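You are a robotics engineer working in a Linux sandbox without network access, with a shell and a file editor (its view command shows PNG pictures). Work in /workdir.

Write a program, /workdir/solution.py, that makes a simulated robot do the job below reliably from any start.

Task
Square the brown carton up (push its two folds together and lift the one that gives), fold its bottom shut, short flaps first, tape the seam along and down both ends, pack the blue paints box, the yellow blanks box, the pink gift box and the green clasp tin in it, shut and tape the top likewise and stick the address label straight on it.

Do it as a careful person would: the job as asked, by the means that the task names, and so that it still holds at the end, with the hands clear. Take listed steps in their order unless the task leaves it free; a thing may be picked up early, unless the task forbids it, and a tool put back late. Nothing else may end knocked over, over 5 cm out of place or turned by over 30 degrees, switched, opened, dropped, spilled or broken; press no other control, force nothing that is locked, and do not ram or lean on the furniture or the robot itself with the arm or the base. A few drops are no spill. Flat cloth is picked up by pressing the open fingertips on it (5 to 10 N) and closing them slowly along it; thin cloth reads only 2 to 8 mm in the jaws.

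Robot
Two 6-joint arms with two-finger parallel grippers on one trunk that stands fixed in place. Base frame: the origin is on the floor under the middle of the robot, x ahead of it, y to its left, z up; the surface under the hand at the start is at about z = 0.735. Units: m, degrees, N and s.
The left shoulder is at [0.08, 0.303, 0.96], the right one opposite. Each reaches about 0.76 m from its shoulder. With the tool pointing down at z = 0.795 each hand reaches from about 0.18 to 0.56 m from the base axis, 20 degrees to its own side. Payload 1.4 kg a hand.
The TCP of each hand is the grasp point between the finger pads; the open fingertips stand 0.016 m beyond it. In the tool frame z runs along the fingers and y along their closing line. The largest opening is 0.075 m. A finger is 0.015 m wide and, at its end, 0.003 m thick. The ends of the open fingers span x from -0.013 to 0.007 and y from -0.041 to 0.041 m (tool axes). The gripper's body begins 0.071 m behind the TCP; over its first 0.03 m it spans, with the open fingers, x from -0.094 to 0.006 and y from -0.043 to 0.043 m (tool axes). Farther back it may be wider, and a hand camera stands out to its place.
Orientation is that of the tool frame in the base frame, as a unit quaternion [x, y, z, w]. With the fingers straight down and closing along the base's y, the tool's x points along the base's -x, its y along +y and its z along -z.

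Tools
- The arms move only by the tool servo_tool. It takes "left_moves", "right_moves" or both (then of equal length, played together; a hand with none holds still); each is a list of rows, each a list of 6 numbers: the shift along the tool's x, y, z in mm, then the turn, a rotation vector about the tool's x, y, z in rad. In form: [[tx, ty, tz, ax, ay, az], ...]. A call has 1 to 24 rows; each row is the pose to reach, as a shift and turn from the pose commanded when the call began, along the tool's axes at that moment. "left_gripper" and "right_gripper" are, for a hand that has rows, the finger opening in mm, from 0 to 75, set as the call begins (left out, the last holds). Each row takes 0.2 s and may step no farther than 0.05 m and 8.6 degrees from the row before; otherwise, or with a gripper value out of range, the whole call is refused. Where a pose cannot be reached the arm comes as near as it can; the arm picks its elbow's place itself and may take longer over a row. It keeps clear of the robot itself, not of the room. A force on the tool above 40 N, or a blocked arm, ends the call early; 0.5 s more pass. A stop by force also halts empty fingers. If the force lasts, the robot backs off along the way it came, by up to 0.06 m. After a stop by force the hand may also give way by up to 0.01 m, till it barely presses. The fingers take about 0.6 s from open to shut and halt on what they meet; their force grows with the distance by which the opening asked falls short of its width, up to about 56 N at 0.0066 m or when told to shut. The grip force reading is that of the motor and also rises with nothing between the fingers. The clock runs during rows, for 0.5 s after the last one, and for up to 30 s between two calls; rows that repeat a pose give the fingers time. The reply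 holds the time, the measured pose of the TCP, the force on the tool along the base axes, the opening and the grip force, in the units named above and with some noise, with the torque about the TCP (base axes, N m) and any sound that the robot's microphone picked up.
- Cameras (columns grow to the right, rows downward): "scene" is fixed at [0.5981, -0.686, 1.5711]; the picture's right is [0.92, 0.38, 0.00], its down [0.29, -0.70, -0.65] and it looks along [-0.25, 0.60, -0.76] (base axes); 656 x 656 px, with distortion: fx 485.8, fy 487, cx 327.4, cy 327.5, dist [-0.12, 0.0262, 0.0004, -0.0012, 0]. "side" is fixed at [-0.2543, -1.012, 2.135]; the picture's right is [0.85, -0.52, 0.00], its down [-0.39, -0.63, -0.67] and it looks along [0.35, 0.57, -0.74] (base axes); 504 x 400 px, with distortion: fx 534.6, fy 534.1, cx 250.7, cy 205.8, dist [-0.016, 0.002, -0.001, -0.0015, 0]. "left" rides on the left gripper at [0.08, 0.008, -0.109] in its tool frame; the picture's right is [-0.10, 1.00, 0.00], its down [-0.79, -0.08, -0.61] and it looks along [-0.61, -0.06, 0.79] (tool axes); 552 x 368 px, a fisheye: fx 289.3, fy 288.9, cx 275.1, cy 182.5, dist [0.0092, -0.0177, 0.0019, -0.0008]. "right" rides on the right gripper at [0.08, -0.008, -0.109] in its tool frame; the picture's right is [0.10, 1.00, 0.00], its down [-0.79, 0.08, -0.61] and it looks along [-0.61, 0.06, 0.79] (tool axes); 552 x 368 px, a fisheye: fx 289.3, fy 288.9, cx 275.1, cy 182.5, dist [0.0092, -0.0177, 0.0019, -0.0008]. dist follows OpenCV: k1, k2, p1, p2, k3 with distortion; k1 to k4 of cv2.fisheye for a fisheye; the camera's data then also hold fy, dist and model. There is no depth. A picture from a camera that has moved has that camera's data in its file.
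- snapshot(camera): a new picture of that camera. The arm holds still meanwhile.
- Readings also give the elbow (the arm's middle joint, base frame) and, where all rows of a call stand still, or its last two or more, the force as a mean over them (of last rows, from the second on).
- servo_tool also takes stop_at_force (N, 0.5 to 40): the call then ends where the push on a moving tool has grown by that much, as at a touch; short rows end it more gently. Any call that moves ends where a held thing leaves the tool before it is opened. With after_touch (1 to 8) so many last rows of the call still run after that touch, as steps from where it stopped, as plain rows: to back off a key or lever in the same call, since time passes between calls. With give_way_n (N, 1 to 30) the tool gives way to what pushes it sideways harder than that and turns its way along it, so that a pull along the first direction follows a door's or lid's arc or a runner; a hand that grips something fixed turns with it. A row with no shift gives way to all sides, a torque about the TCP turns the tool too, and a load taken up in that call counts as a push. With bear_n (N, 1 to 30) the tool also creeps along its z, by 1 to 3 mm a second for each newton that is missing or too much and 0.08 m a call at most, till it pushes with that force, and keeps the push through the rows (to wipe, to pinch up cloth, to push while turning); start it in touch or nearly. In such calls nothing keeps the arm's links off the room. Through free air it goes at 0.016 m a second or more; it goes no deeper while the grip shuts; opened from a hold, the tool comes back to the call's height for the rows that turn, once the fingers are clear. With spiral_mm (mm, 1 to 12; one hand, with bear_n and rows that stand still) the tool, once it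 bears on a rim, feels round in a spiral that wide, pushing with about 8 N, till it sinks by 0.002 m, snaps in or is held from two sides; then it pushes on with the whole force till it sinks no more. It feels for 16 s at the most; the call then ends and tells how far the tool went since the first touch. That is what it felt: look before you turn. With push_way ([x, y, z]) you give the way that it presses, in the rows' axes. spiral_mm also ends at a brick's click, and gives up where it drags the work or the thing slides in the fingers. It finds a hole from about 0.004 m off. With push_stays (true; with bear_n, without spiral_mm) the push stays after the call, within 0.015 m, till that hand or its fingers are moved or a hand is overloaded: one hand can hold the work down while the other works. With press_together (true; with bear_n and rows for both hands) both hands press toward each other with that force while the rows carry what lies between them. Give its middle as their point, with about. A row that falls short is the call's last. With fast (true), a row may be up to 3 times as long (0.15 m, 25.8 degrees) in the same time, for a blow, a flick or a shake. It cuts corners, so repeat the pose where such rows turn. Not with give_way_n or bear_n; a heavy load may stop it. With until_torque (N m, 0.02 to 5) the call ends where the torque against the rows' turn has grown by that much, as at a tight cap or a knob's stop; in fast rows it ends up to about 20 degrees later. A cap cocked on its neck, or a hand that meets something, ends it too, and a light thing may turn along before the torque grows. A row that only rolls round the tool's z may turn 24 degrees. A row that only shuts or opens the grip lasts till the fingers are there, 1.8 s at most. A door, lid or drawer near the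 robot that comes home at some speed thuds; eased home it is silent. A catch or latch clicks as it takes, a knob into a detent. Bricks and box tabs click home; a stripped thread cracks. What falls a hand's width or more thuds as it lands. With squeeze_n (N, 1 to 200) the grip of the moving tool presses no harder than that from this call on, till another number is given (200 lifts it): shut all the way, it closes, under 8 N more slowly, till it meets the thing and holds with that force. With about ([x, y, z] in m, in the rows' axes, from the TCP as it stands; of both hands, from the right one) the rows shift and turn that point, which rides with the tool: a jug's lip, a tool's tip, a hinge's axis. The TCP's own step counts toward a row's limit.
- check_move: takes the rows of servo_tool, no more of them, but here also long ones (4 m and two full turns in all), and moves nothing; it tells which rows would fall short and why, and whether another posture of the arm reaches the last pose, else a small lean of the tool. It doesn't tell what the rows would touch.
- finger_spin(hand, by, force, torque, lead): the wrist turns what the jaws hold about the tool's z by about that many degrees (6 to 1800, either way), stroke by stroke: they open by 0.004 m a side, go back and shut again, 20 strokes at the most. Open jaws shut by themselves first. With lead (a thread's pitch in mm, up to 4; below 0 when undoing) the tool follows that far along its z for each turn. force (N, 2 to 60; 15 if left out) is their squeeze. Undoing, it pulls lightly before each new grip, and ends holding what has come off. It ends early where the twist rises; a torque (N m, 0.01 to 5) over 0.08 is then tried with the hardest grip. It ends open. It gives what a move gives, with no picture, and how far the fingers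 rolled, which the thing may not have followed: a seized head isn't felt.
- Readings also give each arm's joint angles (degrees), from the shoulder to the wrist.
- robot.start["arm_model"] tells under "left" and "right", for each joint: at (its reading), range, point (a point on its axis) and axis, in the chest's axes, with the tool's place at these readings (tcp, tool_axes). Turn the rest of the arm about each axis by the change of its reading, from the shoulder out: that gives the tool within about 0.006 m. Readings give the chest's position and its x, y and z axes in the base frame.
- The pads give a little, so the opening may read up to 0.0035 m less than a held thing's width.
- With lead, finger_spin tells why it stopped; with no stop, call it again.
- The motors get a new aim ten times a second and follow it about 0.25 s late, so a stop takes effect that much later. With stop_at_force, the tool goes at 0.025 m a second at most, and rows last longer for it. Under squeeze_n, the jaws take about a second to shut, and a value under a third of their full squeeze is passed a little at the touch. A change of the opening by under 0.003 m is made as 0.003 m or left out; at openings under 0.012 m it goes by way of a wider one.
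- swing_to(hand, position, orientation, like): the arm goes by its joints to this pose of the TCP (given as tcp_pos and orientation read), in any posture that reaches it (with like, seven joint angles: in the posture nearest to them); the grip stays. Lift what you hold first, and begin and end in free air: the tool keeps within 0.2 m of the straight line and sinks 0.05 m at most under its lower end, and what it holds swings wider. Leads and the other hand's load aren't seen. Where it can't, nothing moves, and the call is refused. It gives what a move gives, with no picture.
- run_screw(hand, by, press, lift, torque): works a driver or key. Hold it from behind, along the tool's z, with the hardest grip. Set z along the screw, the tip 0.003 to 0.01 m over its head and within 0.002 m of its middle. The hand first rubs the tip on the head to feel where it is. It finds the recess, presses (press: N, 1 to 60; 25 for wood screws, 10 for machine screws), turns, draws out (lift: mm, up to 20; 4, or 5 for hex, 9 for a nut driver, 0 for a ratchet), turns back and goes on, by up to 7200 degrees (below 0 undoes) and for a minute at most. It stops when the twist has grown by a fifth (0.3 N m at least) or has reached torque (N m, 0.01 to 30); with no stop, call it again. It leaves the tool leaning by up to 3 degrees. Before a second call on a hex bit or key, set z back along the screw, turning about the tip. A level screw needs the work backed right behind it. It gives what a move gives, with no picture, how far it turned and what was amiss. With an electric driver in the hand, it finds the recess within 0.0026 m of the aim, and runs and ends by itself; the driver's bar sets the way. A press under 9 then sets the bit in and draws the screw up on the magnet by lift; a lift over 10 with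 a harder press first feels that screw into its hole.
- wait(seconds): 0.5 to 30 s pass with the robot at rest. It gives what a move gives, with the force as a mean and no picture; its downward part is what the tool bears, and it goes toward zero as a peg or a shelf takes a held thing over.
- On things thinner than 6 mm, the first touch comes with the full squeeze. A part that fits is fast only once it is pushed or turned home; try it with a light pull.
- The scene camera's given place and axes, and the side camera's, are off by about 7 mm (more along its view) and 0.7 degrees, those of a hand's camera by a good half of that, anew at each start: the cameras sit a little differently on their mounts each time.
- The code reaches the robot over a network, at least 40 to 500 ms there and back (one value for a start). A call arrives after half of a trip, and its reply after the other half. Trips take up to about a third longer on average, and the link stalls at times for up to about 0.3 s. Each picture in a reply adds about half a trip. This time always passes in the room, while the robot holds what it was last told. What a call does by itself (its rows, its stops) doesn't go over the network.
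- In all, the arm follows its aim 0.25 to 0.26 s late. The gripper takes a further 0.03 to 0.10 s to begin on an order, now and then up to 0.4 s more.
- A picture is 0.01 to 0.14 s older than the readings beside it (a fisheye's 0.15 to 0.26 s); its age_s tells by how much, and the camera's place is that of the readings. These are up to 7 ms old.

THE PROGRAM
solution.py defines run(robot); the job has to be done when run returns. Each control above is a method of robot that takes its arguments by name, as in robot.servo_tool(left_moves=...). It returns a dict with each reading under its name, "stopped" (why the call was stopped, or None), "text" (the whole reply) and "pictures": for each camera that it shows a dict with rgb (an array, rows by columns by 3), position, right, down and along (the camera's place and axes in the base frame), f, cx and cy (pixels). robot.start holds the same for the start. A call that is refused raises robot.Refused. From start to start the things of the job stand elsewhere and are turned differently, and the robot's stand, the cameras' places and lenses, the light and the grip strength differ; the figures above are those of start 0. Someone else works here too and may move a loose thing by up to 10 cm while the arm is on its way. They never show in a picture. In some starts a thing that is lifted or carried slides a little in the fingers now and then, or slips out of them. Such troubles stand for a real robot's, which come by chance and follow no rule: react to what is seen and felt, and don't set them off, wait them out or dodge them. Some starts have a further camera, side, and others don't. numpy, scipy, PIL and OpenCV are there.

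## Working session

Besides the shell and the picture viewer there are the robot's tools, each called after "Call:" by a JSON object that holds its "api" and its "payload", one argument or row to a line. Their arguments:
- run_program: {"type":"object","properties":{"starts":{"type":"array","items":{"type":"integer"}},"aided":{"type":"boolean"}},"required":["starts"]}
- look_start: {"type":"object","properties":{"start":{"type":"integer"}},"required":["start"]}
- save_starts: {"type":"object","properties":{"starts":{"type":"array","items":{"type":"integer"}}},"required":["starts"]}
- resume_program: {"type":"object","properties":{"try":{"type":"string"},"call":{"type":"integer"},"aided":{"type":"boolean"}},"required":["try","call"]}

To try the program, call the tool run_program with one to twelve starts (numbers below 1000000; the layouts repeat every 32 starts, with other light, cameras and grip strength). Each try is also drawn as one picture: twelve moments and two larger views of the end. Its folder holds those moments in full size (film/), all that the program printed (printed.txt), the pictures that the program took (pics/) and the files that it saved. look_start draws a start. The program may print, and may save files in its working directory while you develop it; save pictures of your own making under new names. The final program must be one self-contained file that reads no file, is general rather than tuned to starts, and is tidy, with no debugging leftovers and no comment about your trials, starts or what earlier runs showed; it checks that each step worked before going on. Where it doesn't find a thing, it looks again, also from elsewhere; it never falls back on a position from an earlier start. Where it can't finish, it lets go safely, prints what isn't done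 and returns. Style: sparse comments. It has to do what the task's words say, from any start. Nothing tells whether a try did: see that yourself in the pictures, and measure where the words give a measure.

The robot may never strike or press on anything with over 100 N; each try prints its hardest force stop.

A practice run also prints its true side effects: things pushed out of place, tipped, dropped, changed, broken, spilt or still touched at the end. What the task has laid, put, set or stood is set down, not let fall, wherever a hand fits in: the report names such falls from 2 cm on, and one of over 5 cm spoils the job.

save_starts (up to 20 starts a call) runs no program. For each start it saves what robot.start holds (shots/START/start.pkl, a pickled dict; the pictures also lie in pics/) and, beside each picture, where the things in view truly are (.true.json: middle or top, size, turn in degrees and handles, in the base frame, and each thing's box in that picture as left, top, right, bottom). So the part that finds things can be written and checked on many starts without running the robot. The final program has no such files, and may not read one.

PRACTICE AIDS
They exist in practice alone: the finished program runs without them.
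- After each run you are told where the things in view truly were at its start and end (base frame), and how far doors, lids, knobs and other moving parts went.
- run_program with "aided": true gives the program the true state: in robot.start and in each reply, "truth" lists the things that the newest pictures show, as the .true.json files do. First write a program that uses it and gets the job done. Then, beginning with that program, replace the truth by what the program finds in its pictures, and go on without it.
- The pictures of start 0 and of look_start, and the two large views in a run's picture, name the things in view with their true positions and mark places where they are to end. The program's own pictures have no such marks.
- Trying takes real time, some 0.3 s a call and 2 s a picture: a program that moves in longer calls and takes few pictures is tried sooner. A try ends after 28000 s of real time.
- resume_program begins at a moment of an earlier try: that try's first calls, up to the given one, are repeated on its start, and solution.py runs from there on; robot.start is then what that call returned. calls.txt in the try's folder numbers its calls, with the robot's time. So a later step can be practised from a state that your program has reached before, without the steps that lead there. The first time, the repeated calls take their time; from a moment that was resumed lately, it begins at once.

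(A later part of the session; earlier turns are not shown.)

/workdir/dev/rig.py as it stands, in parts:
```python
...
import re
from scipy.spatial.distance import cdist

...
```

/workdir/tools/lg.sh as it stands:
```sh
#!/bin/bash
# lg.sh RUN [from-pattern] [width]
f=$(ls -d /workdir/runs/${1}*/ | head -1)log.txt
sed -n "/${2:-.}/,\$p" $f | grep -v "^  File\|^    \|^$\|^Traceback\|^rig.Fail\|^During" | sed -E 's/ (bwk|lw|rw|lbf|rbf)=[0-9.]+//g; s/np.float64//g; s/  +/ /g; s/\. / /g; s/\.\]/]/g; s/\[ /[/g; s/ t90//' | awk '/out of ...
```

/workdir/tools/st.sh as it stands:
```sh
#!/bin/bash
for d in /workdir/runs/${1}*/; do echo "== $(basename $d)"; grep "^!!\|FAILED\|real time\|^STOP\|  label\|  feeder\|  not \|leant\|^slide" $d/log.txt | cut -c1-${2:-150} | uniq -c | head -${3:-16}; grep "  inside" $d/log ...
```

```bash
cd /workdir && cat dev/eyes.py dev/things.py
```

```text
from things import *
import itertools
from scipy.optimize import least_squares
from harness import say, traceback, keep, Spy  #dbg

CAMERA_SPREAD = vec(7, 7, 12, 0.7, 0.7, 0.7)
TRUNK = np.array([(x, y, 0.92, 0.075) for x in (-0.04, 0.05) for y in np.linspace(-0.36, 0.36, 13)]
                 + [(0, 0, z, 0.05) for z in np.arange(1, 1.7, 0.05)])
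# For each thing: the tint, height and size of the patch to look for, and by how many degrees it can be turned unnoticed.
SIGNS = {tint: (tint, size[2] / 2, 0.018, 0 if size[0] == size[1] else 180) for tint, size in GOODS.items()}
SIGNS.update(flat=('card', 0.01, 0.08, 360), gun=('red', 0.054, 0.025, 360), label=('white', LABEL_HIGH, 0.025, 360))
WORDS = {'flat': 'carton', 'gun': 'tape gun', 'label': 'address label', 'blue': 'blue paints box', 'yellow': 'yellow blanks box',
         'pink': 'pink gift box', 'green': 'green clasp tin'}


def loose(x):
    return frame((x[0], x[1], TABLE + x[3]), rz(x[2]) @ rx(x[4]) @ ry(x[5]))


def loose_numbers(T):
    yaw, a, b = Rot.from_matrix(T[:3, :3]).as_euler('ZXY', degrees=True)
    return vec(T[0, 3], T[1, 3], yaw, T[2, 3] - TABLE, a, b)


def from_above(pics, tint, points):
    """The mean match of a tint at each of these points, and whether any picture shows it."""
    flat = points.reshape(-1, 3)
    shown = np.array([pic.shows(flat) for pic in pics])
    match = sum(sample(pic.tint(tint), pic.pixel(flat)) * s for pic, s in zip(pics, shown)) / shown.sum(0).clip(1)
    return match.reshape(points.shape[:2]), shown.any(0).reshape(points.shape[:2])


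class Eyes(Rig):
    """The rig with its cameras, and where they last saw each thing as x, y and yaw."""

    def __init__(self, robot):
        super().__init__(robot)
        pictures = robot.start['pictures']
        self.scene, self.askew = View(pictures['scene']).T, np.zeros(6)
        self.mounts = {arm: inv(arm.read) @ View(pictures[arm.name]).T for arm in self.arms}
        self.casts, self.seen = {}, {}
        self.near, self.right, self.left = 0.2, -0.7, 0.7

    def bulk(self, arm, q):
        joints = forward(arm.side, q)[1]
        return np.vstack([arm.shape()(q), np.c_[np.linspace(joints[0], joints[2], 8), np.full(8, 0.04)]]) + (0, 0, 0, 0.012)

    def look(self, name):
        data = self.call('snapshot', camera=name)['pictures'][name]
        own = next((arm for arm in self.arms if arm.name == name), None)
        blind = [self.bulk(arm, arm.link(arm.motor, arm.way)) for arm in self.arms if arm is not own] + [TRUNK]
        if own:
            blind.append(placed(own.pose, np.vstack([hand_balls(own.width)[:30], own.cargo])) + (0, 0, 0, 0.002))
            T = own.pose @ self.mounts[own] @ twist(own.error[19:] * MM_DEG)
        else:
            T = self.scene @ twist(self.askew * MM_DEG)
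        pic = Picture(data, T, np.vstack(blind), self.casts.get(name))
        self.casts[name] = pic.cast
        self.robot.saw(name, pic)  #dbg
        return pic

    def stand_aside(self, points, arms):
        """Draw these arms back to where they hide least of the points from the fixed cameras."""
        goals = {}
        for arm in arms:
            def cost(q):
                balls = self.bulk(arm, q)
                hidden = behind(self.scene[:3, 3], points, balls).mean()
                return hidden + 3e-4 * abs(q[0] - arm.aim[0]) + 10 * (self.space.ruler()(balls[:-8]) < 0.01)

            q = min((vec(arm.side * h, -12, 101, 78, 0, 0) for h in (0, 30, 60, 90, 110)), key=cost)
            if np.abs(q - arm.aim).max() > 5:
                goals[arm] = arm.stand(arm.error) @ forward(arm.side, q)[0]
        if goals:
            self.travel(goals)

    def roomy(self, arm, width=None, without=()):
        """A test of whether a pose is in reach by so many degrees and free by so many metres."""
        ruler, balls, other = self.space.ruler(without, TABLE - 1), arm.shape(width), self.other(arm).balls()

        def test(T, room, gap):
            if arm.room(T) < room:
                return False
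            spheres = balls(arm.angles(T))
            return min(ruler(spheres), arm_gap(spheres, other)) > gap and (spheres[:, 2] - spheres[:, 3]).min() > TABLE
        return test

    def find(self, name, pics):
        """Search all the table for a thing."""
        tint, high, size, period = SIGNS[name]
        points = grid(np.arange(self.near, self.near + 0.6, 0.01), np.arange(self.right, self.left, 0.01), TABLE + high)

        def blurred(tint, by):
            return cv2.GaussianBlur(from_above(pics, tint, points)[0], (0, 0), by * size / 0.01)

        score = blurred(tint, 1) * blurred('dark', 2) if name == 'label' else blurred(tint, 1) - blurred(tint, 2)
        peaks = np.nonzero((score == cv2.dilate(score, np.ones((7, 7)))) & (score > 0.3 * score.max()) & (score > 0.01))
        fits = []
        for p in points[peaks][np.argsort(-score[peaks])[:3]]:
            for first in (0, 180)[:1 + (period > 180)]:
                x = seek(pics, SHAPES[name], vec(p[0], p[1], first), 0.025 + size / 2, range(-90, 90, 12) if period else (0,))
                fits += [self.refit(name, pics, x + (0, 0, flip), 0.012) for flip in (0, 180)[:1 + (name == 'flat')]]
        return max(fits, key=lambda fit: fit.count * fit.support, default=None)

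    def refit(self, name, pics, x, shift):
        turns = SIGNS[name][3] > 0
        x = seek(pics, SHAPES[name], x, shift, (-8, -4, 0, 4, 8) if turns else (0,))
        return Fit(pics, SHAPES[name], x, (0.02, 0.02, 10 * turns))

    def viewpoints(self, arm, target, count):
        """Poses as unlike each other as may be from which a hand's camera sees the target."""
        chance, roomy, poses = np.random.default_rng(1), self.roomy(arm), []
        for _ in range(1500):
            R = rz(chance.uniform(-130, 130)) @ ry(chance.uniform(-60, 15)) @ rx(chance.uniform(-35, 35)) @ DOWN
            eye = target - R @ unit((-0.4, 0, 0.92)) * chance.uniform(0.24, 0.34)
            T = frame(eye - R @ self.mounts[arm][:3, 3], R)
            if eye[2] - target[2] > 0.19 and roomy(T, 8, 0.025):
                poses.append(T)
        angles = np.array([arm.angles(T) for T in poses]) * (1, 1, 1, 1, 1, 0.5)
        chosen = [int(np.argmin(np.abs(angles - angles.mean(0)).sum(1)))] if poses else []
        while 0 < len(chosen) < min(count, len(poses)):
            chosen.append(int(cdist(angles, angles[chosen]).min(1).argmax()))
        return [poses[i] for i in chosen]

    def sighting(self, name, arm=None):
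        """Where a camera makes the flat carton appear, with the whitening for that."""
        pic, shape = self.look(name), SHAPES['flat'].posed(loose)
        x = seek([pic], shape, np.r_[self.seen['flat'], 0, 0, 0], 0.06, range(-9, 10, 3))
        fit = Fit([pic], shape, x, (0.03, 0.03, 5, 0.02, 4, 4), (14, 9, 6, 4, 3, 2.5) if arm else (6, 4, 3, 2.5))
        say('  sighting', name, fit.x, round(fit.support, 2), fit.count)  #dbg
        if fit.support < 0.55 or fit.count < 50:
            return []
        floor = vec(1e-3, 1e-3, 0.25, 1e-3, 0.3, 0.3) * (1 if arm else 0.5)
        white = np.linalg.inv(np.linalg.cholesky(np.linalg.inv(fit.sureness + 1e-6 * np.eye(6)) + np.diag(floor ** 2)))
        return [(name, pic.T, (arm.motor, arm.way) if arm else None, fit.x, white)]

    def adjust(self, sightings):
        """Settle the errors of arms and cameras so that all sightings agree on the flat carton."""
        arms = {arm.name: arm for arm in self.arms}
        means, spreads = np.r_[ERROR_MEAN, ERROR_MEAN, np.zeros(6)], np.r_[ERROR_SPREAD, ERROR_SPREAD, CAMERA_SPREAD]

        def errors(z):
            return dict(zip(('left', 'right', 'scene'), np.split(means + z[3:] * spreads, [len(ERROR_MEAN), 2 * len(ERROR_MEAN)])))

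        def misses(z):
            e, carton, out = errors(z), planar(z[:3]), [z[3:]]
            for name, assumed, joints, x, white in sightings:
                if joints:
                    T = arms[name].hand(*joints, e[name]) @ self.mounts[arms[name]] @ twist(e[name][19:] * MM_DEG)
                else:
                    T = self.scene @ twist(e[name] * MM_DEG)
                d = loose_numbers(assumed @ inv(T) @ carton) - x
                d = white @ np.r_[d[:2], wrap(d[2]), d[3:]]
                out.append(d / (1 + d @ d / 30) ** 0.25)
            return np.concatenate(out)

        z = least_squares(misses, np.r_[self.seen['flat'], np.zeros(len(spreads))], x_scale='jac', max_nfev=12).x
        say('  adjusted', z[:3], 'misses', np.linalg.norm(misses(z)[len(spreads):].reshape(-1, 6), axis=1).round(1), 'prior', (z[3:] ** 2).sum().round())  #dbg
        self.seen['flat'], self.space['flat'] = z[:3], bulk_of('flat', z[:3])
        self.L.error, self.R.error, self.askew = errors(z).values()
        for arm in self.arms:
            arm.aim = arm.link(arm.motor, arm.way)

    def measure_table(self, pic):
        """Find the table's edges, and fence off the wall at its left end."""
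        xs, ys = np.arange(0.1, 0.95, 0.005), np.arange(-0.8, 0.8, 0.005)
        points = grid(xs, ys, TABLE)
        table, shown = from_above([pic], 'table', points)

        def extent(values, axis):
            bare = (table.sum(axis) > 0.3 * shown.sum(axis)) & (shown.sum(axis) > 12)
            return values[cv2.morphologyEx(bare.astype(np.uint8), cv2.MORPH_OPEN, np.ones((5, 1))).ravel() > 0][[0, -1]]

        self.near, (self.right, self.left) = extent(xs, 1)[0], extent(ys, 0)
        self.space['wall'] = [(frame((0.5, self.left + 0.1, 1)), (1, 0.1, 1))]

    def fence_board(self, pic):
        """Fence off the board at the back of the table, whose foot lies just before its lowest row of drawings."""
        points = grid(np.arange(self.near + 0.3, 0.95, 0.005), np.arange(-0.4, 0.4, 0.005), TABLE)
        prints = points[from_above([pic], 'card', points)[0] > 0.3]
        known, rays = stacked([box for name, x in self.seen.items() for box in bulk_of(name, x)]), pic.T[:3, 3] - prints
        for high in (0, 0.03, 0.06):
            free = box_gaps(prints + rays * high / rays[:, 2:], *known) > 0.018
            prints, rays = prints[free], rays[free]
        prints = prints[(cdist(prints, prints) < 0.012).sum(1) > 9]
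        board, half = frame((self.near + 0.42, 0, TABLE)), 0.4
        if len(prints) > 60:
            first = prints[np.argsort(prints[:, 0])[:len(prints) // 2]].mean(0)
            R = max((rz(a) for a in range(-16, 17, 2)), key=lambda R: ((prints - first) @ R)[:, 0].min())
            depth, across, _ = (prints @ R).T
            row = across[depth < depth.min() + 0.04]
            board, half = frame(R @ (depth.min() - 0.025, (row.min() + row.max()) / 2, TABLE), R), max(0.23, 0.42 - np.ptp(row) / 2 - 0.03)
        self.space['board'] = [(board @ frame(R=ry(15)) @ frame((0.1, 0, 0.15)), (0.1, half, 0.17))]

    def note_down(self, name, fit, least=0.6, shown=0.55):
        """Keep what was seen of a thing if enough of its outline bears it out."""
        if fit is None or fit.support < least or fit.count < 25 or fit.shown < shown:
            say('  not', name, fit and (fit.x, round(fit.support, 2), fit.count, round(fit.shown, 2)))  #dbg
            return False
        self.seen[name], self.space[name] = vec(*fit.x[:2], wrap(fit.x[2])), bulk_of(name, fit.x)
        self.robot.judge(name, fit)  #dbg
        return True

    def peer(self, arm, target):
        """A picture from the hand's camera, taken from as nearly above the target as the arm can get."""
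        roomy, best = self.roomy(arm), (-np.inf, None)
        facing = heading(target - (0.06, 0.3 * arm.side, 0))
        for yaw, pitch, off, far in itertools.product((0, -30, 30), (-15, 0, 15, 30), (15, 28, 42), (0.27, 0.34)):
            R = down(facing + yaw, pitch)
            T = frame(target - R @ (ry(-off)[:, 2] * far + self.mounts[arm][:3, 3]), R)
            if roomy(T, 5, 0.03):
                best = max(best, (-abs(pitch + off) - abs(yaw) / 4 - 100 * far + min(off, 28), T), key=lambda b: b[0])
        if best[1] is None:
            return None
        self.travel({arm: best[1]})
        self.settle(arm, tolerance=1)
        return self.look(arm.name)

    def search(self, name, pic=None):
        """Find a thing with the scene camera, else with the hands' from one place after another."""
        fit = self.find(name, [pic or self.look('scene')])
        if self.note_down(name, fit, 0.72 if name in GOODS else 0.55):
            return
        hints = [fit.x[:2]] if fit and fit.count > 5 else []
        hints += [self.seen[name][:2]] if name in self.seen else []
        for x, y in hints + [(self.near + x, y) for y in (0.35, 0.1, -0.15, -0.4) for x in (0.1, 0.3)]:
            arm = self.L if y > 0 else self.R
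            pic = None if arm.held or arm.push.any() else self.peer(arm, vec(x, y, TABLE))
            if pic and self.note_down(name, self.find(name, [pic])):
                return
            if pic:
                self.stand_aside(vec(x, y, TABLE)[None], [arm])
                if self.note_down(name, self.find(name, [self.look('scene')]), 0.72 if name in GOODS else 0.55):
                    return
        raise Failure(f'the {WORDS[name]} cannot be found')

    def get_bearings(self):
        """Learn the errors of arms and cameras from views of the flat carton, then find everything."""
        self.space['unknown'] = [(frame((0.6, 0, TABLE)), (0.42, 1, 0.095)), (frame((0.75, 0, 1)), (0.13, 0.4, 0.1))]
        self.space['wall'] = [(frame((0.5, 0.6, 1)), (1, 0.1, 1))]
        table = grid(np.linspace(0.25, 0.7, 10), np.linspace(-0.5, 0.5, 21), TABLE).reshape(-1, 3)
        self.stand_aside(table, self.arms)
        self.search('flat')
        sightings = self.sighting('scene')
        for arm in self.arms:
            for T in self.viewpoints(arm, vec(*self.seen['flat'][:2], TABLE), 9):
                self.travel({arm: T})
                self.settle(arm, tolerance=1)
                sightings += self.sighting(arm.name, arm)
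            self.stand_aside(table, [arm])
        before = self.seen['flat']
        self.search('flat')
        if np.abs((self.seen['flat'] - before) / (0.005, 0.005, 1.5)).max() > 1:
            raise Failure('the carton was moved')
        if any(sum(s[0] == name for s in sightings) < least for name, least in (('scene', 1), ('left', 3), ('right', 3))):
            raise Failure('the cameras do not see the carton')
        self.adjust(sightings)
        pic = self.look('scene')
        self.measure_table(pic)
        for name in ('label', 'gun', *GOODS):
            self.search(name, pic)
        self.fence_board(pic)
        del self.space['unknown']
from see import *

HALF_LONG, HALF_SHORT, FLAP, CARD = 0.11, 0.075, 0.076, 0.0035
GOODS = {'blue': (0.095, 0.045, 0.038), 'yellow': (0.085, 0.05, 0.034), 'pink': (0.07, 0.05, 0.028), 'green': (0.047, 0.047, 0.034)}
LABEL_HIGH = 0.075
OPEN, SHUT = (0, 0, 0, 0), (90, 90, 90, 90)


def flat_faces():
    """The carton lying flat: the fold that gives at -y, the bottom flaps at -x."""
    def face(x0, x1, y0, y1):
        return 'card', [(x, y, np.interp(y, (0.035, 0.185), (0.0128, 0.007))) for x, y in oblong(x0, x1, y0, y1)]

    faces = [face(-0.051, 0.051, -0.185, 0.035), face(-0.047, 0.047, 0.035, 0.185)]
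    for s in (-1, 1):
        faces += [face(s * 0.051, s * 0.127, -0.182, 0.032), face(s * 0.047, s * 0.123, 0.038, 0.182)]
    return faces


def carton_faces(shear, upper, lower):
    """Walls and flaps about the walls' middle; the flaps' angles count inward and are those at +x, -x, +y and -y."""
    across, faces = rz(-shear)[:, 1] * HALF_SHORT, []
    ends = ((1, -1), (1, 1)), ((-1, 1), (-1, -1)), ((1, 1), (-1, 1)), ((-1, -1), (1, -1))
    for pair, high, above, below in zip(ends, (0.047, 0.047, 0.051, 0.051), upper, lower):
        a, b = (vec(i * HALF_LONG, 0, 0) + j * across for i, j in pair)
        along = unit(b - a)
        out = vec(along[1], -along[0], 0)
        a, b = a + (out - along) * CARD / 2, b + (out + along) * CARD / 2
        faces.append([a - high * UP, b - high * UP, b + high * UP, a + high * UP])
        for way, angle in ((UP, np.radians(above)), (-UP, np.radians(below))):
            p, q = a + 0.004 * along + high * way, b - 0.004 * along + high * way
            flap = (FLAP + CARD / 2 * np.sin(angle)) * (np.cos(angle) * way - np.sin(angle) * out)
            faces.append([p, q, q + flap, p + flap])
    return np.array(faces)


def carton_shape(pose, lower):
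    """The carton by x, y, yaw, shear and the angles of its upper flaps; pose gives its frame from them."""
    return Shape([('card', face) for face in carton_faces(0, OPEN, lower)], lambda x: at(pose(x), carton_faces(x[3], x[4:], lower)))


def carton_bulk(B, upper, lower):
    boxes = [(B, (0.112, 0.077, 0.053))]
    for k, face in enumerate(at(B, carton_faces(0, upper, lower))):
        if k % 3:
            along, out = face[1] - face[0], face[3] - face[0]
            R = np.column_stack([unit(along), unit(out), unit(np.cross(along, out))])
            boxes.append((frame(face.mean(0), R), (np.linalg.norm(along) / 2, FLAP / 2, CARD / 2)))
    return boxes


def tube(x):
    """The frame of the carton that lies where the flat one lay and has been raised to a shear."""
    middle = rx(-x[3]) @ vec(0, 0, HALF_SHORT) + (0, HALF_SHORT, CARD / 2)
    return planar(x) @ frame(middle, np.array([(0, 0, 1), (1, 0, 0), (0, 1, 0)]))


def goods_faces(tint):
    long, wide, high = GOODS[tint]
    return prism(tint, circle(0, 0, long / 2) if long == wide else oblong(-long / 2, long / 2, -wide / 2, wide / 2), 0, high)


SHAPES = {tint: Shape(goods_faces(tint)) for tint in GOODS}
SHAPES['flat'] = Shape(flat_faces())
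SHAPES['gun'] = Shape(prism('red', oblong(-0.189, -0.06, -0.0374, -0.0174), 0.016, 0.043) + prism('roll', circle(0, 0, 0.0535), 0.006, 0.054)
                      + [('red', [(*p, 0.0545) for p in circle(0, 0, 0.036)])])
SHAPES['label'] = Shape([('white', [(*p, LABEL_HIGH) for p in oblong(-0.057, 0.057, -0.038, 0.038)])]
                        + prism('dark', oblong(-0.024, 0.084, -0.059, 0.059), 0, 0.0726))

# The room that each thing takes, as boxes (middle, half sizes) in its own frame.
BULK = {tint: [((0, 0, size[2] / 2), np.divide(size, 2))] for tint, size in GOODS.items()}
BULK['flat'] = [((0, 0, 0.006), (0.127, 0.185, 0.007))]
BULK['gun'] = [((-0.124, -0.027, 0.023), (0.066, 0.012, 0.022)), ((0, 0, 0.029), (0.05, 0.05, 0.029)),
               ((0.078, -0.025, 0.029), (0.04, 0.046, 0.029))]
BULK['label'] = [((0.03, 0, 0.038), (0.056, 0.06, 0.038)), ((0, 0, 0.07), (0.057, 0.038, 0.007))]


def bulk_of(name, x):
    return [(planar(x) @ frame(middle), half) for middle, half in BULK[name]]
```

```bash
cd /workdir && sed -i 's/^from scipy.spatial.distance import cdist$/from scipy.spatial.distance import cdist\nfrom harness import say  #dbg/' dev/rig.py && head -6 dev/rig.py && tools/lg.sh 068_start71 "== checkpoint.*short" 220 70
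```

```text
from kin import *
import contextlib
import re
from scipy.spatial.distance import cdist
from harness import say  #dbg

== checkpoint 178 short
 flaps -4,0:0.98/211 -4,0:0.98/212 64,0:0.89/184 64,0:0.89/184
181 carton [0.435 0.004] [113 1 90 92 -5 -0] 0.98/212 shown 1.00 | C[0.505, 0.033, 0.861] y113 bbfk=-4.2
182 carton [0.435 0.004] [113 1 90 92 -5 -0] 0.98/212 shown 1.00 | C[0.505, 0.033, 0.861] y113 bbfk=-4.2
183 carton [0.435 0.004] [113 1 90 92 -5 -1] 0.98/211 shown 1.00 | C[0.505, 0.033, 0.861] y113 bbfk=-4.2
188 pinch l lag [-1 -0 -2] P [-1 1 1] r lag [2 -1 -0] P [-4 -1 2] 
190 (4, 11, 63) l lag [3 0 -2] P [-6 0 0] r lag [1 5 7] P [3 1 -1] 
191 ((3.6), 3, 23) l lag [8 3 -3] P [-6 1 1] r lag [-15 -5 -27] P [3 0 -0] 
!! tape_end (0.055,) the near flap does not go down
 flaps 1,1:0.95/203 1,1:0.95/203 73,1:0.90/185 73,57:0.72/133
199 carton [0.458 0.013] [117 3 90 91 1 1] 0.96/204 shown 1.00 | C[0.527, 0.044, 0.861] y117
200 carton [0.458 0.013] [117 3 90 91 1 1] 0.95/203 shown 1.00 | C[0.527, 0.044, 0.861] y117
201 carton [0.458 0.013] [117 3 90 91 1 1] 0.95/203 shown 1.00 | C[0.527, 0.044, 0.861] y117
207 pinch l lag [-0 0 -6] P [-1 1 1] r lag [0 2 2] P [0 -0 -0] 
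209 (4, 12, 57) l lag [3 1 -5] P [-6 0 1] r lag [-3 4 2] P [5 2 -2] 
210 ((4.3), 15, 41) l lag [8 3 -5] P [-8 0 2] r lag [-11 4 -10] P [6 2 -2] 
211 ((6.0), 23, 68) l lag [8 3 -5] P [-10 -0 2] r lag [1 10 15] P [8 3 -1] 
212 ((6.9), 32, 68) l lag [5 2 -5] P [-8 -0 1] r lag [3 9 14] P [5 1 -8] 
213 ((7.5), 42, 65) l lag [5 1 -5] P [-7 0 1] r lag [3 9 11] P [3 0 -8] 
214 ((8.1), 53, 61) l lag [4 1 -5] P [-6 0 1] r lag [2 8 7] P [2 -0 -8] 
215 ((8.4), 70, 59) l lag [2 -1 -5] P [-5 1 1] r lag [1 8 -0] P [-0 -2 -6] 
216 ((7.7), 85, 57) l lag [1 -0 -6] P [-2 1 1] r lag [1 2 1] P [0 -0 -8] 
218 twist l lag [3 5 -3] P [-3 1 1] 
220 carton [0.464 0.019] [119 -2 90 90 91 30] 0.73/98 shown 0.68 | C[0.521, 0.048, 0.861] y118 bbfk=90.4 btfk=9.2 fbf=24.4
221 42 l lag [3 -2 4] P [-2 -0 -2] r lag [-1 -2 -0] P [2 1 -12] 
222 57 l lag [6 -1 10] P [-1 -1 -6] r lag [-1 -2 -1] P [1 1 -12] 
223 73 l lag [11 1 15] P [1 -2 -9] r lag [-1 -3 -1] P [0 0 -12] 
224 90 l lag [9 -0 12] P [1 -1 -10] r lag [-0 -2 -1] P [-0 0 -12] 
226 carton [0.463 0.014] [116 -4 90 90 90 27] 0.63/84 shown 0.67 | C[0.521, 0.048, 0.861] y118 bbfk=90.4 btfk=9.3 fbf=43.9
227 42 l lag [-2 1 -6] P [-2 -1 -1] r lag [0 -2 -1] P [1 1 -12] 
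228 57 l lag [-2 0 -5] P [-2 0 -3] r lag [1 -1 -1] P [1 0 -12] 
229 73 l lag [-2 2 -5] P [-1 0 -6] r lag [1 -1 -1] P [-0 -0 -12] 
230 90 l lag [4 -2 10] P [2 -1 -10] r lag [1 -2 -1] P [-1 -0 -11] 
232 carton [0.463 0.013] [116 -5 90 90 90 27] 0.61/82 shown 0.67 | C[0.521, 0.047, 0.861] y118 bbfk=90.5 btfk=9.5 fbf=48.1
233 42 l lag [-5 3 -10] P [-2 -0 -1] r lag [2 -2 -1] P [1 0 -12] 
234 57 l lag [-3 3 -8] P [-2 -0 -3] r lag [2 -2 -1] P [0 0 -12] 
235 73 l lag [-5 2 -8] P [-0 -0 -5] r lag [1 -2 -2] P [-1 -0 -12] 
236 90 l lag [4 -1 10] P [3 -2 -11] r lag [1 -2 -1] P [-1 -0 -11] 
!! tape_end (0.055,) the far flap does not go down
 flaps 54,21:0.74/148 54,49:0.97/187 89,21:0.66/132 89,49:0.89/172
244 carton [0.463 0.014] [120 -0 90 90 55 50] 0.97/187 shown 0.99 | C[0.528, 0.053, 0.861] y120 bbfk=53.4 fbf=50.6
245 carton [0.462 0.014] [120 -0 90 90 55 50] 0.97/187 shown 0.99 | C[0.528, 0.053, 0.861] y120 bbfk=53.4 fbf=50.6
249 clasp l lag [2 -0 0] P [3 -4 0] r lag [0 2 2] P [-2 4 -1] 
250 turned l lag [3 3 0] P [1 -5 1] r lag [-2 3 2] P [-1 5 -1] 
254 carton [0.429 -0 ] [112 -2 90 90 55 50] 0.95/144 shown 0.77 | C[0.499, 0.031, 0.861] y112 bbfk=53.3 fbf=50.5
255 carton [0.429 -0 ] [112 -2 90 90 54 49] 0.95/143 shown 0.77 | C[0.499, 0.031, 0.861] y112 bbfk=53.3 fbf=50.5
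261 pinch l lag [4 0 7] P [-1 -0 -0] r lag [0 1 -0] P [-1 -1 1] 
263 (2, 67, 51) l lag [4 0 6] P [-2 0 -1] r lag [-2 2 1] P [2 0 -3] 
264 ((2.0), 76, 54) l lag [5 1 5] P [-4 -0 -1] r lag [1 3 6] P [3 1 -4] 
266 twist l lag [5 3 8] P [1 -1 -2] 
268 carton [0.446 -0.02 ] [114 -1 90 90 90 41] 0.96/127 shown 0.66 | C[0.515, 0.013, 0.861] y113 bbfk=90.4 fbf=43.1
269 42 l lag [-9 1 -9] P [-1 -1 -2] r lag [-1 -3 -3] P [1 1 -12] 
270 57 l lag [-10 1 -13] P [-1 -0 -2] r lag [-1 -4 -3] P [1 1 -12] 
271 73 l lag [-5 1 -7] P [0 -0 -6] r lag [-2 -3 -3] P [0 0 -12] 
272 90 l lag [4 -2 11] P [3 -2 -11] r lag [-2 -3 -3] P [-0 -0 -12] 
274 carton [0.445 -0.02 ] [114 -1 90 90 90 28] 0.79/108 shown 0.67 | C[0.514, 0.013, 0.861] y113 bbfk=90.4 fbf=52
275 42 l lag [-5 0 -10] P [-2 1 -0] r lag [0 -4 -3] P [1 1 -12] 
276 57 l lag [-10 2 -13] P [-1 -0 -3] r lag [0 -4 -3] P [1 1 -12] 
277 73 l lag [-5 1 -7] P [-0 0 -6] r lag [-0 -5 -3] P [-0 0 -12] 
278 90 l lag [4 -2 10] P [2 -2 -11] r lag [-1 -4 -3] P [-1 -0 -12] 
280 carton [0.444 -0.02 ] [114 -1 90 90 90 28] 0.78/104 shown 0.66 | C[0.512, 0.012, 0.861] y113 bbfk=90.4 btfk=2.6 fbf=52.6
281 42 l lag [-6 3 -7] P [-0 -2 -2] r lag [0 -4 -2] P [1 1 -12] 
282 57 l lag [-12 1 -14] P [-0 -0 -3] r lag [0 -3 -2] P [1 0 -12] 
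283 73 l lag [-6 0 -7] P [0 0 -6] r lag [0 -5 -3] P [-0 0 -12] 
284 90 l lag [3 -2 11] P [3 -2 -11] r lag [-1 -3 -3] P [-0 -0 -12] 
!! tape_end (0.055,) the far flap does not go down
 flaps 53,-2:0.73/149 53,57:0.78/148 89,-2:0.65/132 89,57:0.70/133
292 carton [0.443 -0.02 ] [116 1 90 90 54 55] 0.79/150 shown 0.99 | C[0.513, 0.013, 0.861] y116 bbfk=53.3 fbf=52.9
293 carton [0.443 -0.019] [116 1 90 90 54 55] 0.82/150 shown 0.99 | C[0.513, 0.013, 0.861] y116 bbfk=53.3 fbf=52.9
294 carton [0.443 -0.019] [116 1 90 90 55 55] 0.82/150 shown 0.99 | C[0.513, 0.013, 0.861] y116 bbfk=53.3 fbf=52.9
```

```bash
cd /workdir && for r in runs/06[0-8]*; do grep -H -E "^[0-9]+ (90 l lag|hold l lag)" $r/log.txt | sed 's/runs\///; s/\/log.txt//' | cut -c1-110; done | head -70; grep -E "^(189|190|191|209|210|211|212) " runs/068_start71/trace.txt | cut -c1-230 | head -20
```

```text
061_start58:179 90 l lag [-0.  4.  4.] P [ 0. -2. -5.] r lag [ 4. -3. 10.] P [-0.  1. -5.] C[0.505, 0.017, 0.8
061_start58:211 90 l lag [ 4.  1. -4.] P [-2.  1.  1.] r lag [11.  9. 13.] P [-2. -1. -3.] C[0.509, 0.022, 0.8
061_start58:222 90 l lag [14.  5. 13.] P [ -0.  -3. -12.] r lag [3. 0. 1.] P [ -2.  -1. -12.] C[0.488, 0.015, 
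061_start58:246 90 l lag [-4.  0. -7.] P [ 1.  0. -1.] r lag [4. 3. 6.] P [-1. -0. -3.] C[0.483, 0.015, 0.862]
061_start58:257 90 l lag [15. 12. 13.] P [  2.  -6. -14.] r lag [-2. -5. -6.] P [ -0.   0. -11.] C[0.46, 0.01,
061_start58:280 90 l lag [ 0.  1. -2.] P [-1.  0. -0.] r lag [2. 1. 5.] P [ 0.  1. -4.] C[0.457, 0.004, 0.862]
061_start58:291 90 l lag [-1. -1.  3.] P [  1.  -2. -11.] r lag [-1. -2.  1.] P [  1.   1. -14.] C[0.449, 0.00
063_start58:213 90 l lag [ 6.  0. -2.] P [-2.  2.  1.] r lag [ 7.  6. 13.] P [ 0.  0. -5.] C[0.51, 0.023, 0.86
063_start58:226 90 l lag [7. 3. 5.] P [-1. -1. -9.] r lag [0. 1. 0.] P [ -0.  -0. -12.] C[0.498, 0.022, 0.861]
063_start58:231 hold l lag [ 6. -7. -0.] P [ -1.   1. -14.] C[0.501, 0.023, 0.861] y115 t90 bbfk=90.6 bwk=90.4
064_start58:546 90 l lag [1. 2. 1.] P [-0. -1. -3.] r lag [-3.  3.  7.] P [ 1.  1. -6.] C[0.513, 0.027, 0.787]
064_start58:580 90 l lag [ 1.  2. -2.] P [ 1. -1. -1.] r lag [3. 6. 9.] P [ 3.  1. -7.] C[0.512, 0.033, 0.787]
064_start58:591 90 l lag [6. 1. 4.] P [-2.  1. -8.] r lag [-3.  0.  1.] P [  1.  -0. -15.] C[0.512, 0.033, 0.7
064_start58:596 hold l lag [ 2. -7. -0.] P [ -1.   1. -14.] C[0.512, 0.033, 0.787] y-65 t90 bbfk=90 btfk=90.3 
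065_start64:183 90 l lag [-0. -2.  3.] P [ 0.  0. -2.] r lag [ 3. -1.  5.] P [-0.  0. -3.] C[0.503, 0.034, 0.8
065_start64:212 90 l lag [ 4.  1. -2.] P [-2.  1.  0.] r lag [ 5.  7. 13.] P [ 1.  0. -6.] C[0.506, 0.04, 0.86
065_start64:225 90 l lag [3. 2. 3.] P [ 1. -1. -9.] r lag [2. 1. 1.] P [ -0.  -0. -12.] C[0.494, 0.037, 0.861]
065_start64:230 hold l lag [ 1. -6. -2.] P [  0.   1. -14.] C[0.497, 0.039, 0.861] y114 t90 bbfk=90.8 btfk=5.4
065_start64:561 90 l lag [ 2. -2.  3.] P [-0.  0. -3.] r lag [-3. -2.  1.] P [ 0.  0. -3.] C[0.5, 0.033, 0.787
065_start64:601 90 l lag [-0.  3. -0.] P [ 3. -3. -3.] r lag [15. 16. 22.] P [-1. -1. -5.] C[0.502, 0.04, 0.78
065_start64:612 90 l lag [12. -0. 11.] P [-1. -0. -9.] r lag [-1. -1.  2.] P [  2.   1. -13.] C[0.5, 0.04, 0.7
065_start64:622 90 l lag [13.  2. 12.] P [ -0.  -1. -10.] r lag [-1. -1.  2.] P [  1.   1. -14.] C[0.5, 0.04, 
065_start64:632 90 l lag [13.  1. 11.] P [-1. -1. -9.] r lag [-2. -2.  1.] P [  1.   1. -14.] C[0.5, 0.04, 0.7
065_start64:657 90 l lag [-1. -5.  3.] P [ 0.  1. -1.] r lag [4. 1. 6.] P [ 0.  0. -4.] C[0.5, 0.04, 0.787] y-
065_start64:668 90 l lag [2. 1. 3.] P [ 1. -1. -9.] r lag [ 1. -1.  1.] P [  1.   1. -13.] C[0.5, 0.04, 0.787]
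065_start64:673 hold l lag [ 0. -6. -1.] P [  1.   1. -14.] C[0.5, 0.04, 0.787] y-64 t90 bbfk=90 btfk=90.3 bwk
065_start71:189 90 l lag [-4.  2. -1.] P [ 1. -0. -3.] r lag [ 4. -1.  2.] P [-1.  0. -2.] C[0.51, 0.022, 0.86
065_start71:217 90 l lag [26. 15.  0.] P [-6. -1.  1.] r lag [-23.  -4.  -7.] P [ 6.  2. -8.] C[0.537, 0.051, 
065_start71:230 90 l lag [ 5. -2.  9.] P [  2.  -1. -10.] r lag [-41. -27. -52.] P [ 1. -1. -3.] C[0.52, 0.059
065_start71:240 90 l lag [ 6. -0.  9.] P [  2.  -2. -10.] r lag [-41. -30. -54.] P [ 0. -0. -2.] C[0.519, 0.06
065_start71:250 90 l lag [ 4. -0.  9.] P [  3.  -2. -11.] r lag [-42. -29. -54.] P [ 1. -1. -2.] C[0.517, 0.07
065_start71:255 hold l lag [12. -3.  3.] P [  0.   0. -14.] C[0.521, 0.074, 0.861] y127 t90 bbfk=5.7 btfk=-2.9
065_start76:168 90 l lag [-1. -2.  2.] P [ 0.  0. -2.] r lag [ 2. -1.  7.] P [-0.  0. -3.] C[0.505, 0.022, 0.8
065_start76:198 90 l lag [10.  3. -2.] P [-3.  1.  1.] r lag [ 3.  8. 12.] P [ 1. -0. -6.] C[0.513, 0.031, 0.8
065_start76:211 90 l lag [4. 2. 4.] P [ 1. -1. -9.] r lag [ 2. -0.  1.] P [ -1.  -1. -13.] C[0.497, 0.029, 0.8
065_start76:216 hold l lag [ 1. -7. -2.] P [ -0.   1. -14.] C[0.502, 0.031, 0.861] y115 t90 bbfk=90.5 btfk=6.6
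068_start69:168 90 l lag [ -7.  24. -13.] P [ 1. -5. -3.] r lag [  0. -24.  27.] P [  1.   7. -10.] 
068_start71:172 90 l lag [-4.  1. -1.] P [ 1. -1. -3.] r lag [ 4. -1.  4.] P [-0.  0. -3.] 
068_start71:224 90 l lag [ 9. -0. 12.] P [  1.  -1. -10.] r lag [-0. -2. -1.] P [ -0.   0. -12.] 
068_start71:230 90 l lag [ 4. -2. 10.] P [  2.  -1. -10.] r lag [ 1. -2. -1.] P [ -1.  -0. -11.] 
068_start71:236 90 l lag [ 4. -1. 10.] P [  3.  -2. -11.] r lag [ 1. -2. -1.] P [ -1.  -0. -11.] 
068_start71:272 90 l lag [ 4. -2. 11.] P [  3.  -2. -11.] r lag [-2. -3. -3.] P [ -0.  -0. -12.] 
068_start71:278 90 l lag [ 4. -2. 10.] P [  2.  -2. -11.] r lag [-1. -4. -3.] P [ -1.  -0. -12.] 
068_start71:284 90 l lag [ 3. -2. 11.] P [  3.  -2. -11.] r lag [-1. -3. -3.] P [ -0.  -0. -12.] 
068_start76:151 90 l lag [-1. -3.  2.] P [ 0.  1. -2.] r lag [ 3. -3.  8.] P [-0.  1. -5.] 
068_start76:188 90 l lag [ 2. -0.  3.] P [ 0. -0. -9.] r lag [ 3. -2.  2.] P [ -1.   0. -12.] 
068_start76:192 hold l lag [ 2. -6. -1.] P [  1.   1. -14.] 
068_start76:489 90 l lag [-1. -0. -1.] P [ 0.  1. -1.] r lag [-2. -1. -0.] P [ 0. -0. -2.] 
068_start76:524 90 l lag [ 3. -0.  4.] P [ 0. -0. -9.] r lag [ 1. -2. -2.] P [ -1.  -1. -11.] 
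068_start76:528 hold l lag [ 1. -7. -1.] P [  0.   1. -13.] 
068_start93:172 90 l lag [ 1. -4.  6.] P [-0.  1. -2.] r lag [ 4. -0.  5.] P [-0.  1. -4.] 
068_start93:204 90 l lag [3. 5. 3.] P [  1.  -2. -10.] r lag [-3. -0. -5.] P [ -1.  -1. -11.] 
068_start93:208 hold l lag [ 3. -3. -2.] P [  1.   0. -14.] 
189 189 shut_long/fold_near/move r 3 ok q [ 49.  -9. 142. -21. -24.  10.] dq [-0.3  0.1  0.4  0.7  0.7 -0.2] push [-0. -0. -0.] P [-1.4 -0.5  1.5] F [-3.3 -1.5 -1.2] w 0.0698
190 190 shut_long/fold_near/move r 3 ok q [ 47.  -5. 135. -14. -21.  11.] dq [ 0.  -0.2 -0.2 -1.3  0.8 -0.2] push [ 3.7  1.6 -0.3] P [ 3.   0.6 -0.7] F [-7.  -3.4 -0.6] w 0.0698
190 190 shut_long/fold_near/move l 3 ok q [-14.  13. 105.  21. -41.  36.] dq [-0.3 -0.   0.6 -1.4  1.2 -0.6] push [-3.7 -1.6 -1.5] P [-5.6  0.2  0.4] F [3.7 2.9 1.7] w 0.0027
191 191 shut_long/fold_near/move r 2 ok q [ 45.  -1. 129.  -8. -19.  11.] dq [ 0.3  0.9  1.2  3.1  1.5 -0.3] push [ 2.7  1.2 -3.4] P [ 3.2  0.3 -0.4] F [-6.3 -4.  -0.9] w 0.0698
191 191 shut_long/fold_near/move l 2 ok q [-14.  13. 105.  21. -41.  36.] dq [-0.1  0.3  0.6 -2.4  2.  -0.5] push [-2.7 -1.2 -1.5] P [-6.1  0.8  1.1] F [0.5 1.7 0.1] w 0.0027
209 209 shut_long/fold_near/move r 3 ok q [ 42.   1. 129. -13. -13.   7.] dq [ 0.3 -0.4  0.5 -0.8  0.9 -0.1] push [ 3.5  1.8 -0.7] P [ 4.8  1.6 -1.9] F [-7.3 -5.  -1.1] w 0.0698
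209 209 shut_long/fold_near/move l 3 ok q [-13.  13. 106.  18. -38.  34.] dq [-0.2  0.5  0.6 -1.4  1.3 -0.5] push [-3.5 -1.8 -1.5] P [-6.3  0.2  1.1] F [ 0.   3.9 -0.3] w 0.0027
210 210 shut_long/fold_near/move r 2 ok q [ 41.   4. 124.  -8. -12.   7.] dq [0.8 0.1 0.4 1.7 1.2 0. ] push [ 3.5  1.8 -1.8] P [ 6.3  1.6 -2.4] F [-8.8 -5.1  0.1] w 0.0698
210 210 shut_long/fold_near/move l 2 ok q [-13.  13. 106.  18. -38.  34.] dq [-0.2  0.6  0.5 -2.   2.3 -0.5] push [-3.5 -1.8 -1.5] P [-7.6  0.5  1.8] F [ 0.5  3.7 -1.3] w 0.0027
211 211 shut_long/fold_near/move r 1 ok q [ 41.   5. 123.  -7. -11.   7.] dq [ 0.4 -0.4 -1.8  0.5  1.3  0.1] push [5.6 2.9 0.4] P [ 7.9  3.1 -1.4] F [-7.8 -4.   1.2] w 0.0698
211 211 shut_long/fold_near/move l 1 ok q [-13.  13. 106.  18. -38.  34.] dq [-0.2  0.6  0.5 -2.1  2.3 -0.6] push [-5.6 -2.9 -1.5] P [-9.7 -0.5  1.8] F [-0.1  4.3  0.1] w 0.0027
212 212 shut_long/fold_near/move r 1 ok q [ 41.   7. 120.  -4. -11.   7.] dq [ 0.2 -0.6 -0.3 -2.2  1.2 -0. ] push [ 4.2  2.2 -6.4] P [ 4.6  1.4 -7.9] F [-6.1 -0.9  5.6] w 0.0698
212 212 shut_long/fold_near/move l 1 ok q [-13.  13. 106.  18. -38.  34.] dq [-0.2  0.6  0.5 -1.6  1.7 -0.6] push [-4.2 -2.2 -1.5] P [-7.5 -0.   1.4] F [-1.4  2.1 -0.6] w 0.0027
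```

```bash
cd /workdir && tools/lg.sh 068_start71 "^294 carton" 200 16; echo; tools/lg.sh 068_start69 "plan" 200 70
```

```text
294 carton [0.443 -0.019] [116 1 90 90 55 55] 0.82/150 shown 0.99 | C[0.513, 0.013, 0.861] y116 bbfk=53.3 fbf=52.9
300 pinch l lag [5 -2 9] P [-5 2 1] r lag [-2 0 -3] P [0 -0 0] 
302 (2, 68, 53) l lag [4 -4 8] P [-4 1 -1] r lag [-1 -1 1] P [2 1 -3] 
303 ((2.0), 77, 54) l lag [5 -2 8] P [-7 2 -1] r lag [1 1 6] P [3 1 -4] 
305 twist l lag [6 1 10] P [-1 -0 -2] 
307 carton [0.46 -0.031] [117 3 90 90 90 27] 0.29/37 shown 0.64 | C[0.534, -0.009, 0.861] y117 bbfk=90.4 fbf=44.3
309 carton [0.46 -0.03] [117 3 90 90 90 25] 0.28/36 shown 0.63 | C[0.534, -0.009, 0.861] y117 bbfk=90.4 fbf=46.1
!! tape_end (0.055,) the carton is not as it should be
B)
FAILED shutting and taping the bottom the carton is not as it should be Traceback (most recent call last):
318 saw gun [0.307 -0.384 -81.332] 0.78/110 err [-0.8 -0.4 0.7]
323 took gun 0.0218 [0.001 0.001 0.001]
335 saw gun [0.531 -0.161 1.793] 0.72/99 err [1.5 0.1 -0.2]
real time 565

plan [0.415 -0.02 20 ] [0.43 -0.44 65 ]
77 saw pink [0.377 0.163 -11.515] 0.87/92 err [-9.6 -8.4 -0.5]
83 took pink 0.0482 [0 -0.001 -0.002]
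94 saw pink [0.532 0.338 4.808] 0.98/104 err [-3.2 -8.2 -1.2]
98 saw gun [0.474 -0.338 -2.878] 0.91/123 err [-20.7 -11.1 -0.9]
103 took gun 0.0218 [0 0.001 -0 ]
114 saw gun [0.429 -0.44 64.726] 0.77/116 err [-20.3 -10.3 -0.3]
== checkpoint 114 making room
##### squaring the carton 114
117 saw flat [0.408 -0.101 26.403] 0.89/210 err [-15 -9.4 -0.9]
125 saw flat [0.42 -0.028 19.479] 0.90/202 err [-16.1 -10.1 -0.4]
126 carton [0.424 -0.023] [20 -88 0 0 0 0] 0.89/161 shown 0.99 | 
127 saw flat [0.42 -0.028 19.487] 0.89/200 err [-16.1 -10.1 -0.4]
131 touch l lag [-1 2 -1] P [2 -6 -3] r lag [-1 3 3] P [-1 4 -2] 
132 (14, (0.007), (0.002)) l lag [-1 -0 -0] P [5 -13 -2] r lag [-1 8 5] P [-4 11 3] 
133 (18, (0.011), (0.017)) l lag [2 -1 0] P [6 -16 -1] r lag [-3 10 8] P [-5 14 2] 
134 (22, (0.014), (0.028)) l lag [5 -3 1] P [7 -18 0] r lag [-4 10 12] P [-5 15 -0] 
135 25 l lag [5 -2 -0] P [4 -11 -0] r lag [-3 5 8] P [-3 11 -2] 
136 45 l lag [5 -1 -0] P [3 -9 -0] r lag [-11 22 22] P [-2 7 -5] 
137 65 l lag [7 -4 -1] P [1 -4 2] r lag [-17 27 15] P [-0 2 -5] 
138 85 l lag [9 -5 -1] P [-1 -1 3] r lag [-16 21 5] P [0 1 -3] 
139 100 l lag [9 -5 -1] P [-1 0 3] r lag [-15 9 -5] P [-0 2 -2] 
140 110 l lag [9 -5 -1] P [-1 1 3] r lag [-16 -1 -15] P [-0 2 -1] 
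141 112 l lag [4 -0 -1] P [-1 1 2] r lag [-13 1 -16] P [-0 1 -2] 
142 125 l lag [0 -1 -0] P [-0 1 1] r lag [-6 -9 -6] P [-0 4 -6] 
144 136 l lag [1 -0 -0] P [-0 0 0] r lag [5 -22 10] P [0 9 -12] 
145 120 l lag [1 -0 -0] P [-0 0 0] r lag [-9 -4 -10] P [1 1 -1] 
146 95 l lag [1 -0 0] P [-0 0 0] r lag [0 -1 -0] P [-0 0 -0] 
149 carton [0.381 -0.061] [2 2 0 0 0 0] 0.97/213 shown 1.00 | C[0.387, 0.019, 0.737] y-87 t0
154 pinch r lag [6 -4 9] P [-1 1 -3] 
!! square_up () the right hand cannot reach there
n attempt
== checkpoint 160 squaring the carton
##### shutting and taping the bottom 160
161 carton [0.431 -0 ] [111 2 0 0 0 0] 0.85/141 shown 0.73 | C[0.517, 0.038, 0.861] y112 bbfk=-4.3
162 carton [0.431 0.001] [112 2 0 -2 1 1] 0.95/158 shown 0.73 | C[0.517, 0.038, 0.861] y112 bbfk=-4.3
167 45 l lag [-1 9 -6] P [1 -3 -1] r lag [5 -12 -7] P [-1 4 -1] 
168 90 l lag [-7 24 -13] P [1 -5 -3] r lag [0 -24 27] P [1 7 -10] 
169 135 l lag [-12 17 -14] P [-0 -0 1] r lag [-5 -18 61] P [3 10 -24] 
170 150 l lag [-12 27 -2] P [-1 -1 -3] r lag [18 -16 18] P [0 1 -9] 
171 172 l lag [-15 25 -2] P [0 -0 3] r lag [9 2 21] P [1 -3 -7] 
174 carton [0.42 0.02] [100 2 94 95 1 3] 0.11/15 shown 0.61 | C[0.418, 0.065, 1.021] y-156 t128 bbfk=13.7
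177 carton [0.428 -0.01 ] [122 2 94 94 1 1] 0.00/0 shown 1.00 | C[0.246, -0.549, 1.022] y89 t118 bbfk=24.7
!! shut_short (172,) the carton is not as it should be
2, 172), (62, 94)), *self.upper[2:]), 6)
180 carton [0.428 -0.01 ] [122 2 0 -2 1 1] 0.00/0 shown 1.00 | C[0.383, -0.623, 0.861] y72 bbfk=24.7 rbf=-3.1
181 carton [0.431 -0.025] [117 2 0 -2 1 1] 0.00/0 shown 1.00 | C[0.383, -0.623, 0.861] y72 bbfk=24.7 rbf=-3.1
!! shut_short (172,) the carton is not as it should be
dev/seal.py", line 100, in shut_short
184 carton [0.428 -0.01 ] [122 2 0 -2 1 1] 0.00/0 shown 1.00 | C[0.383, -0.623, 0.861] y72 bbfk=24.7 rbf=-3.1
185 carton [0.428 -0.01 ] [122 2 0 -2 1 1] 0.00/0 shown 1.00 | C[0.383, -0.623, 0.861] y72 bbfk=24.7 rbf=-3.1
!! shut_short (172,) the carton is not as it should be
dev/seal.py", line 100, in shut_short
FAILED shutting and taping the bottom the carton is not as it should be Traceback (most recent call last):
 not gun (array([0.446, -0.417, 73.211]), (0.01), 1, (0.45))
 not gun None
 not gun None
 not gun None
 not gun None
 not gun None
 not gun (array([0.489, 0.392, 192.657]), (0.03), 3, (0.43))
 not gun None
 not gun None
 not gun None
 not gun (array([0.537, -0.415, 32.949]), (0.41), 7, (0.2))
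 not gun None
 not gun (array([0.516, -0.382, 63.368]), (0.77), 46, (0.32))
 not gun None
 not gun (array([0.519, -0.382, 109.403]), (0.83), 89, (0.51))
 not gun None
```

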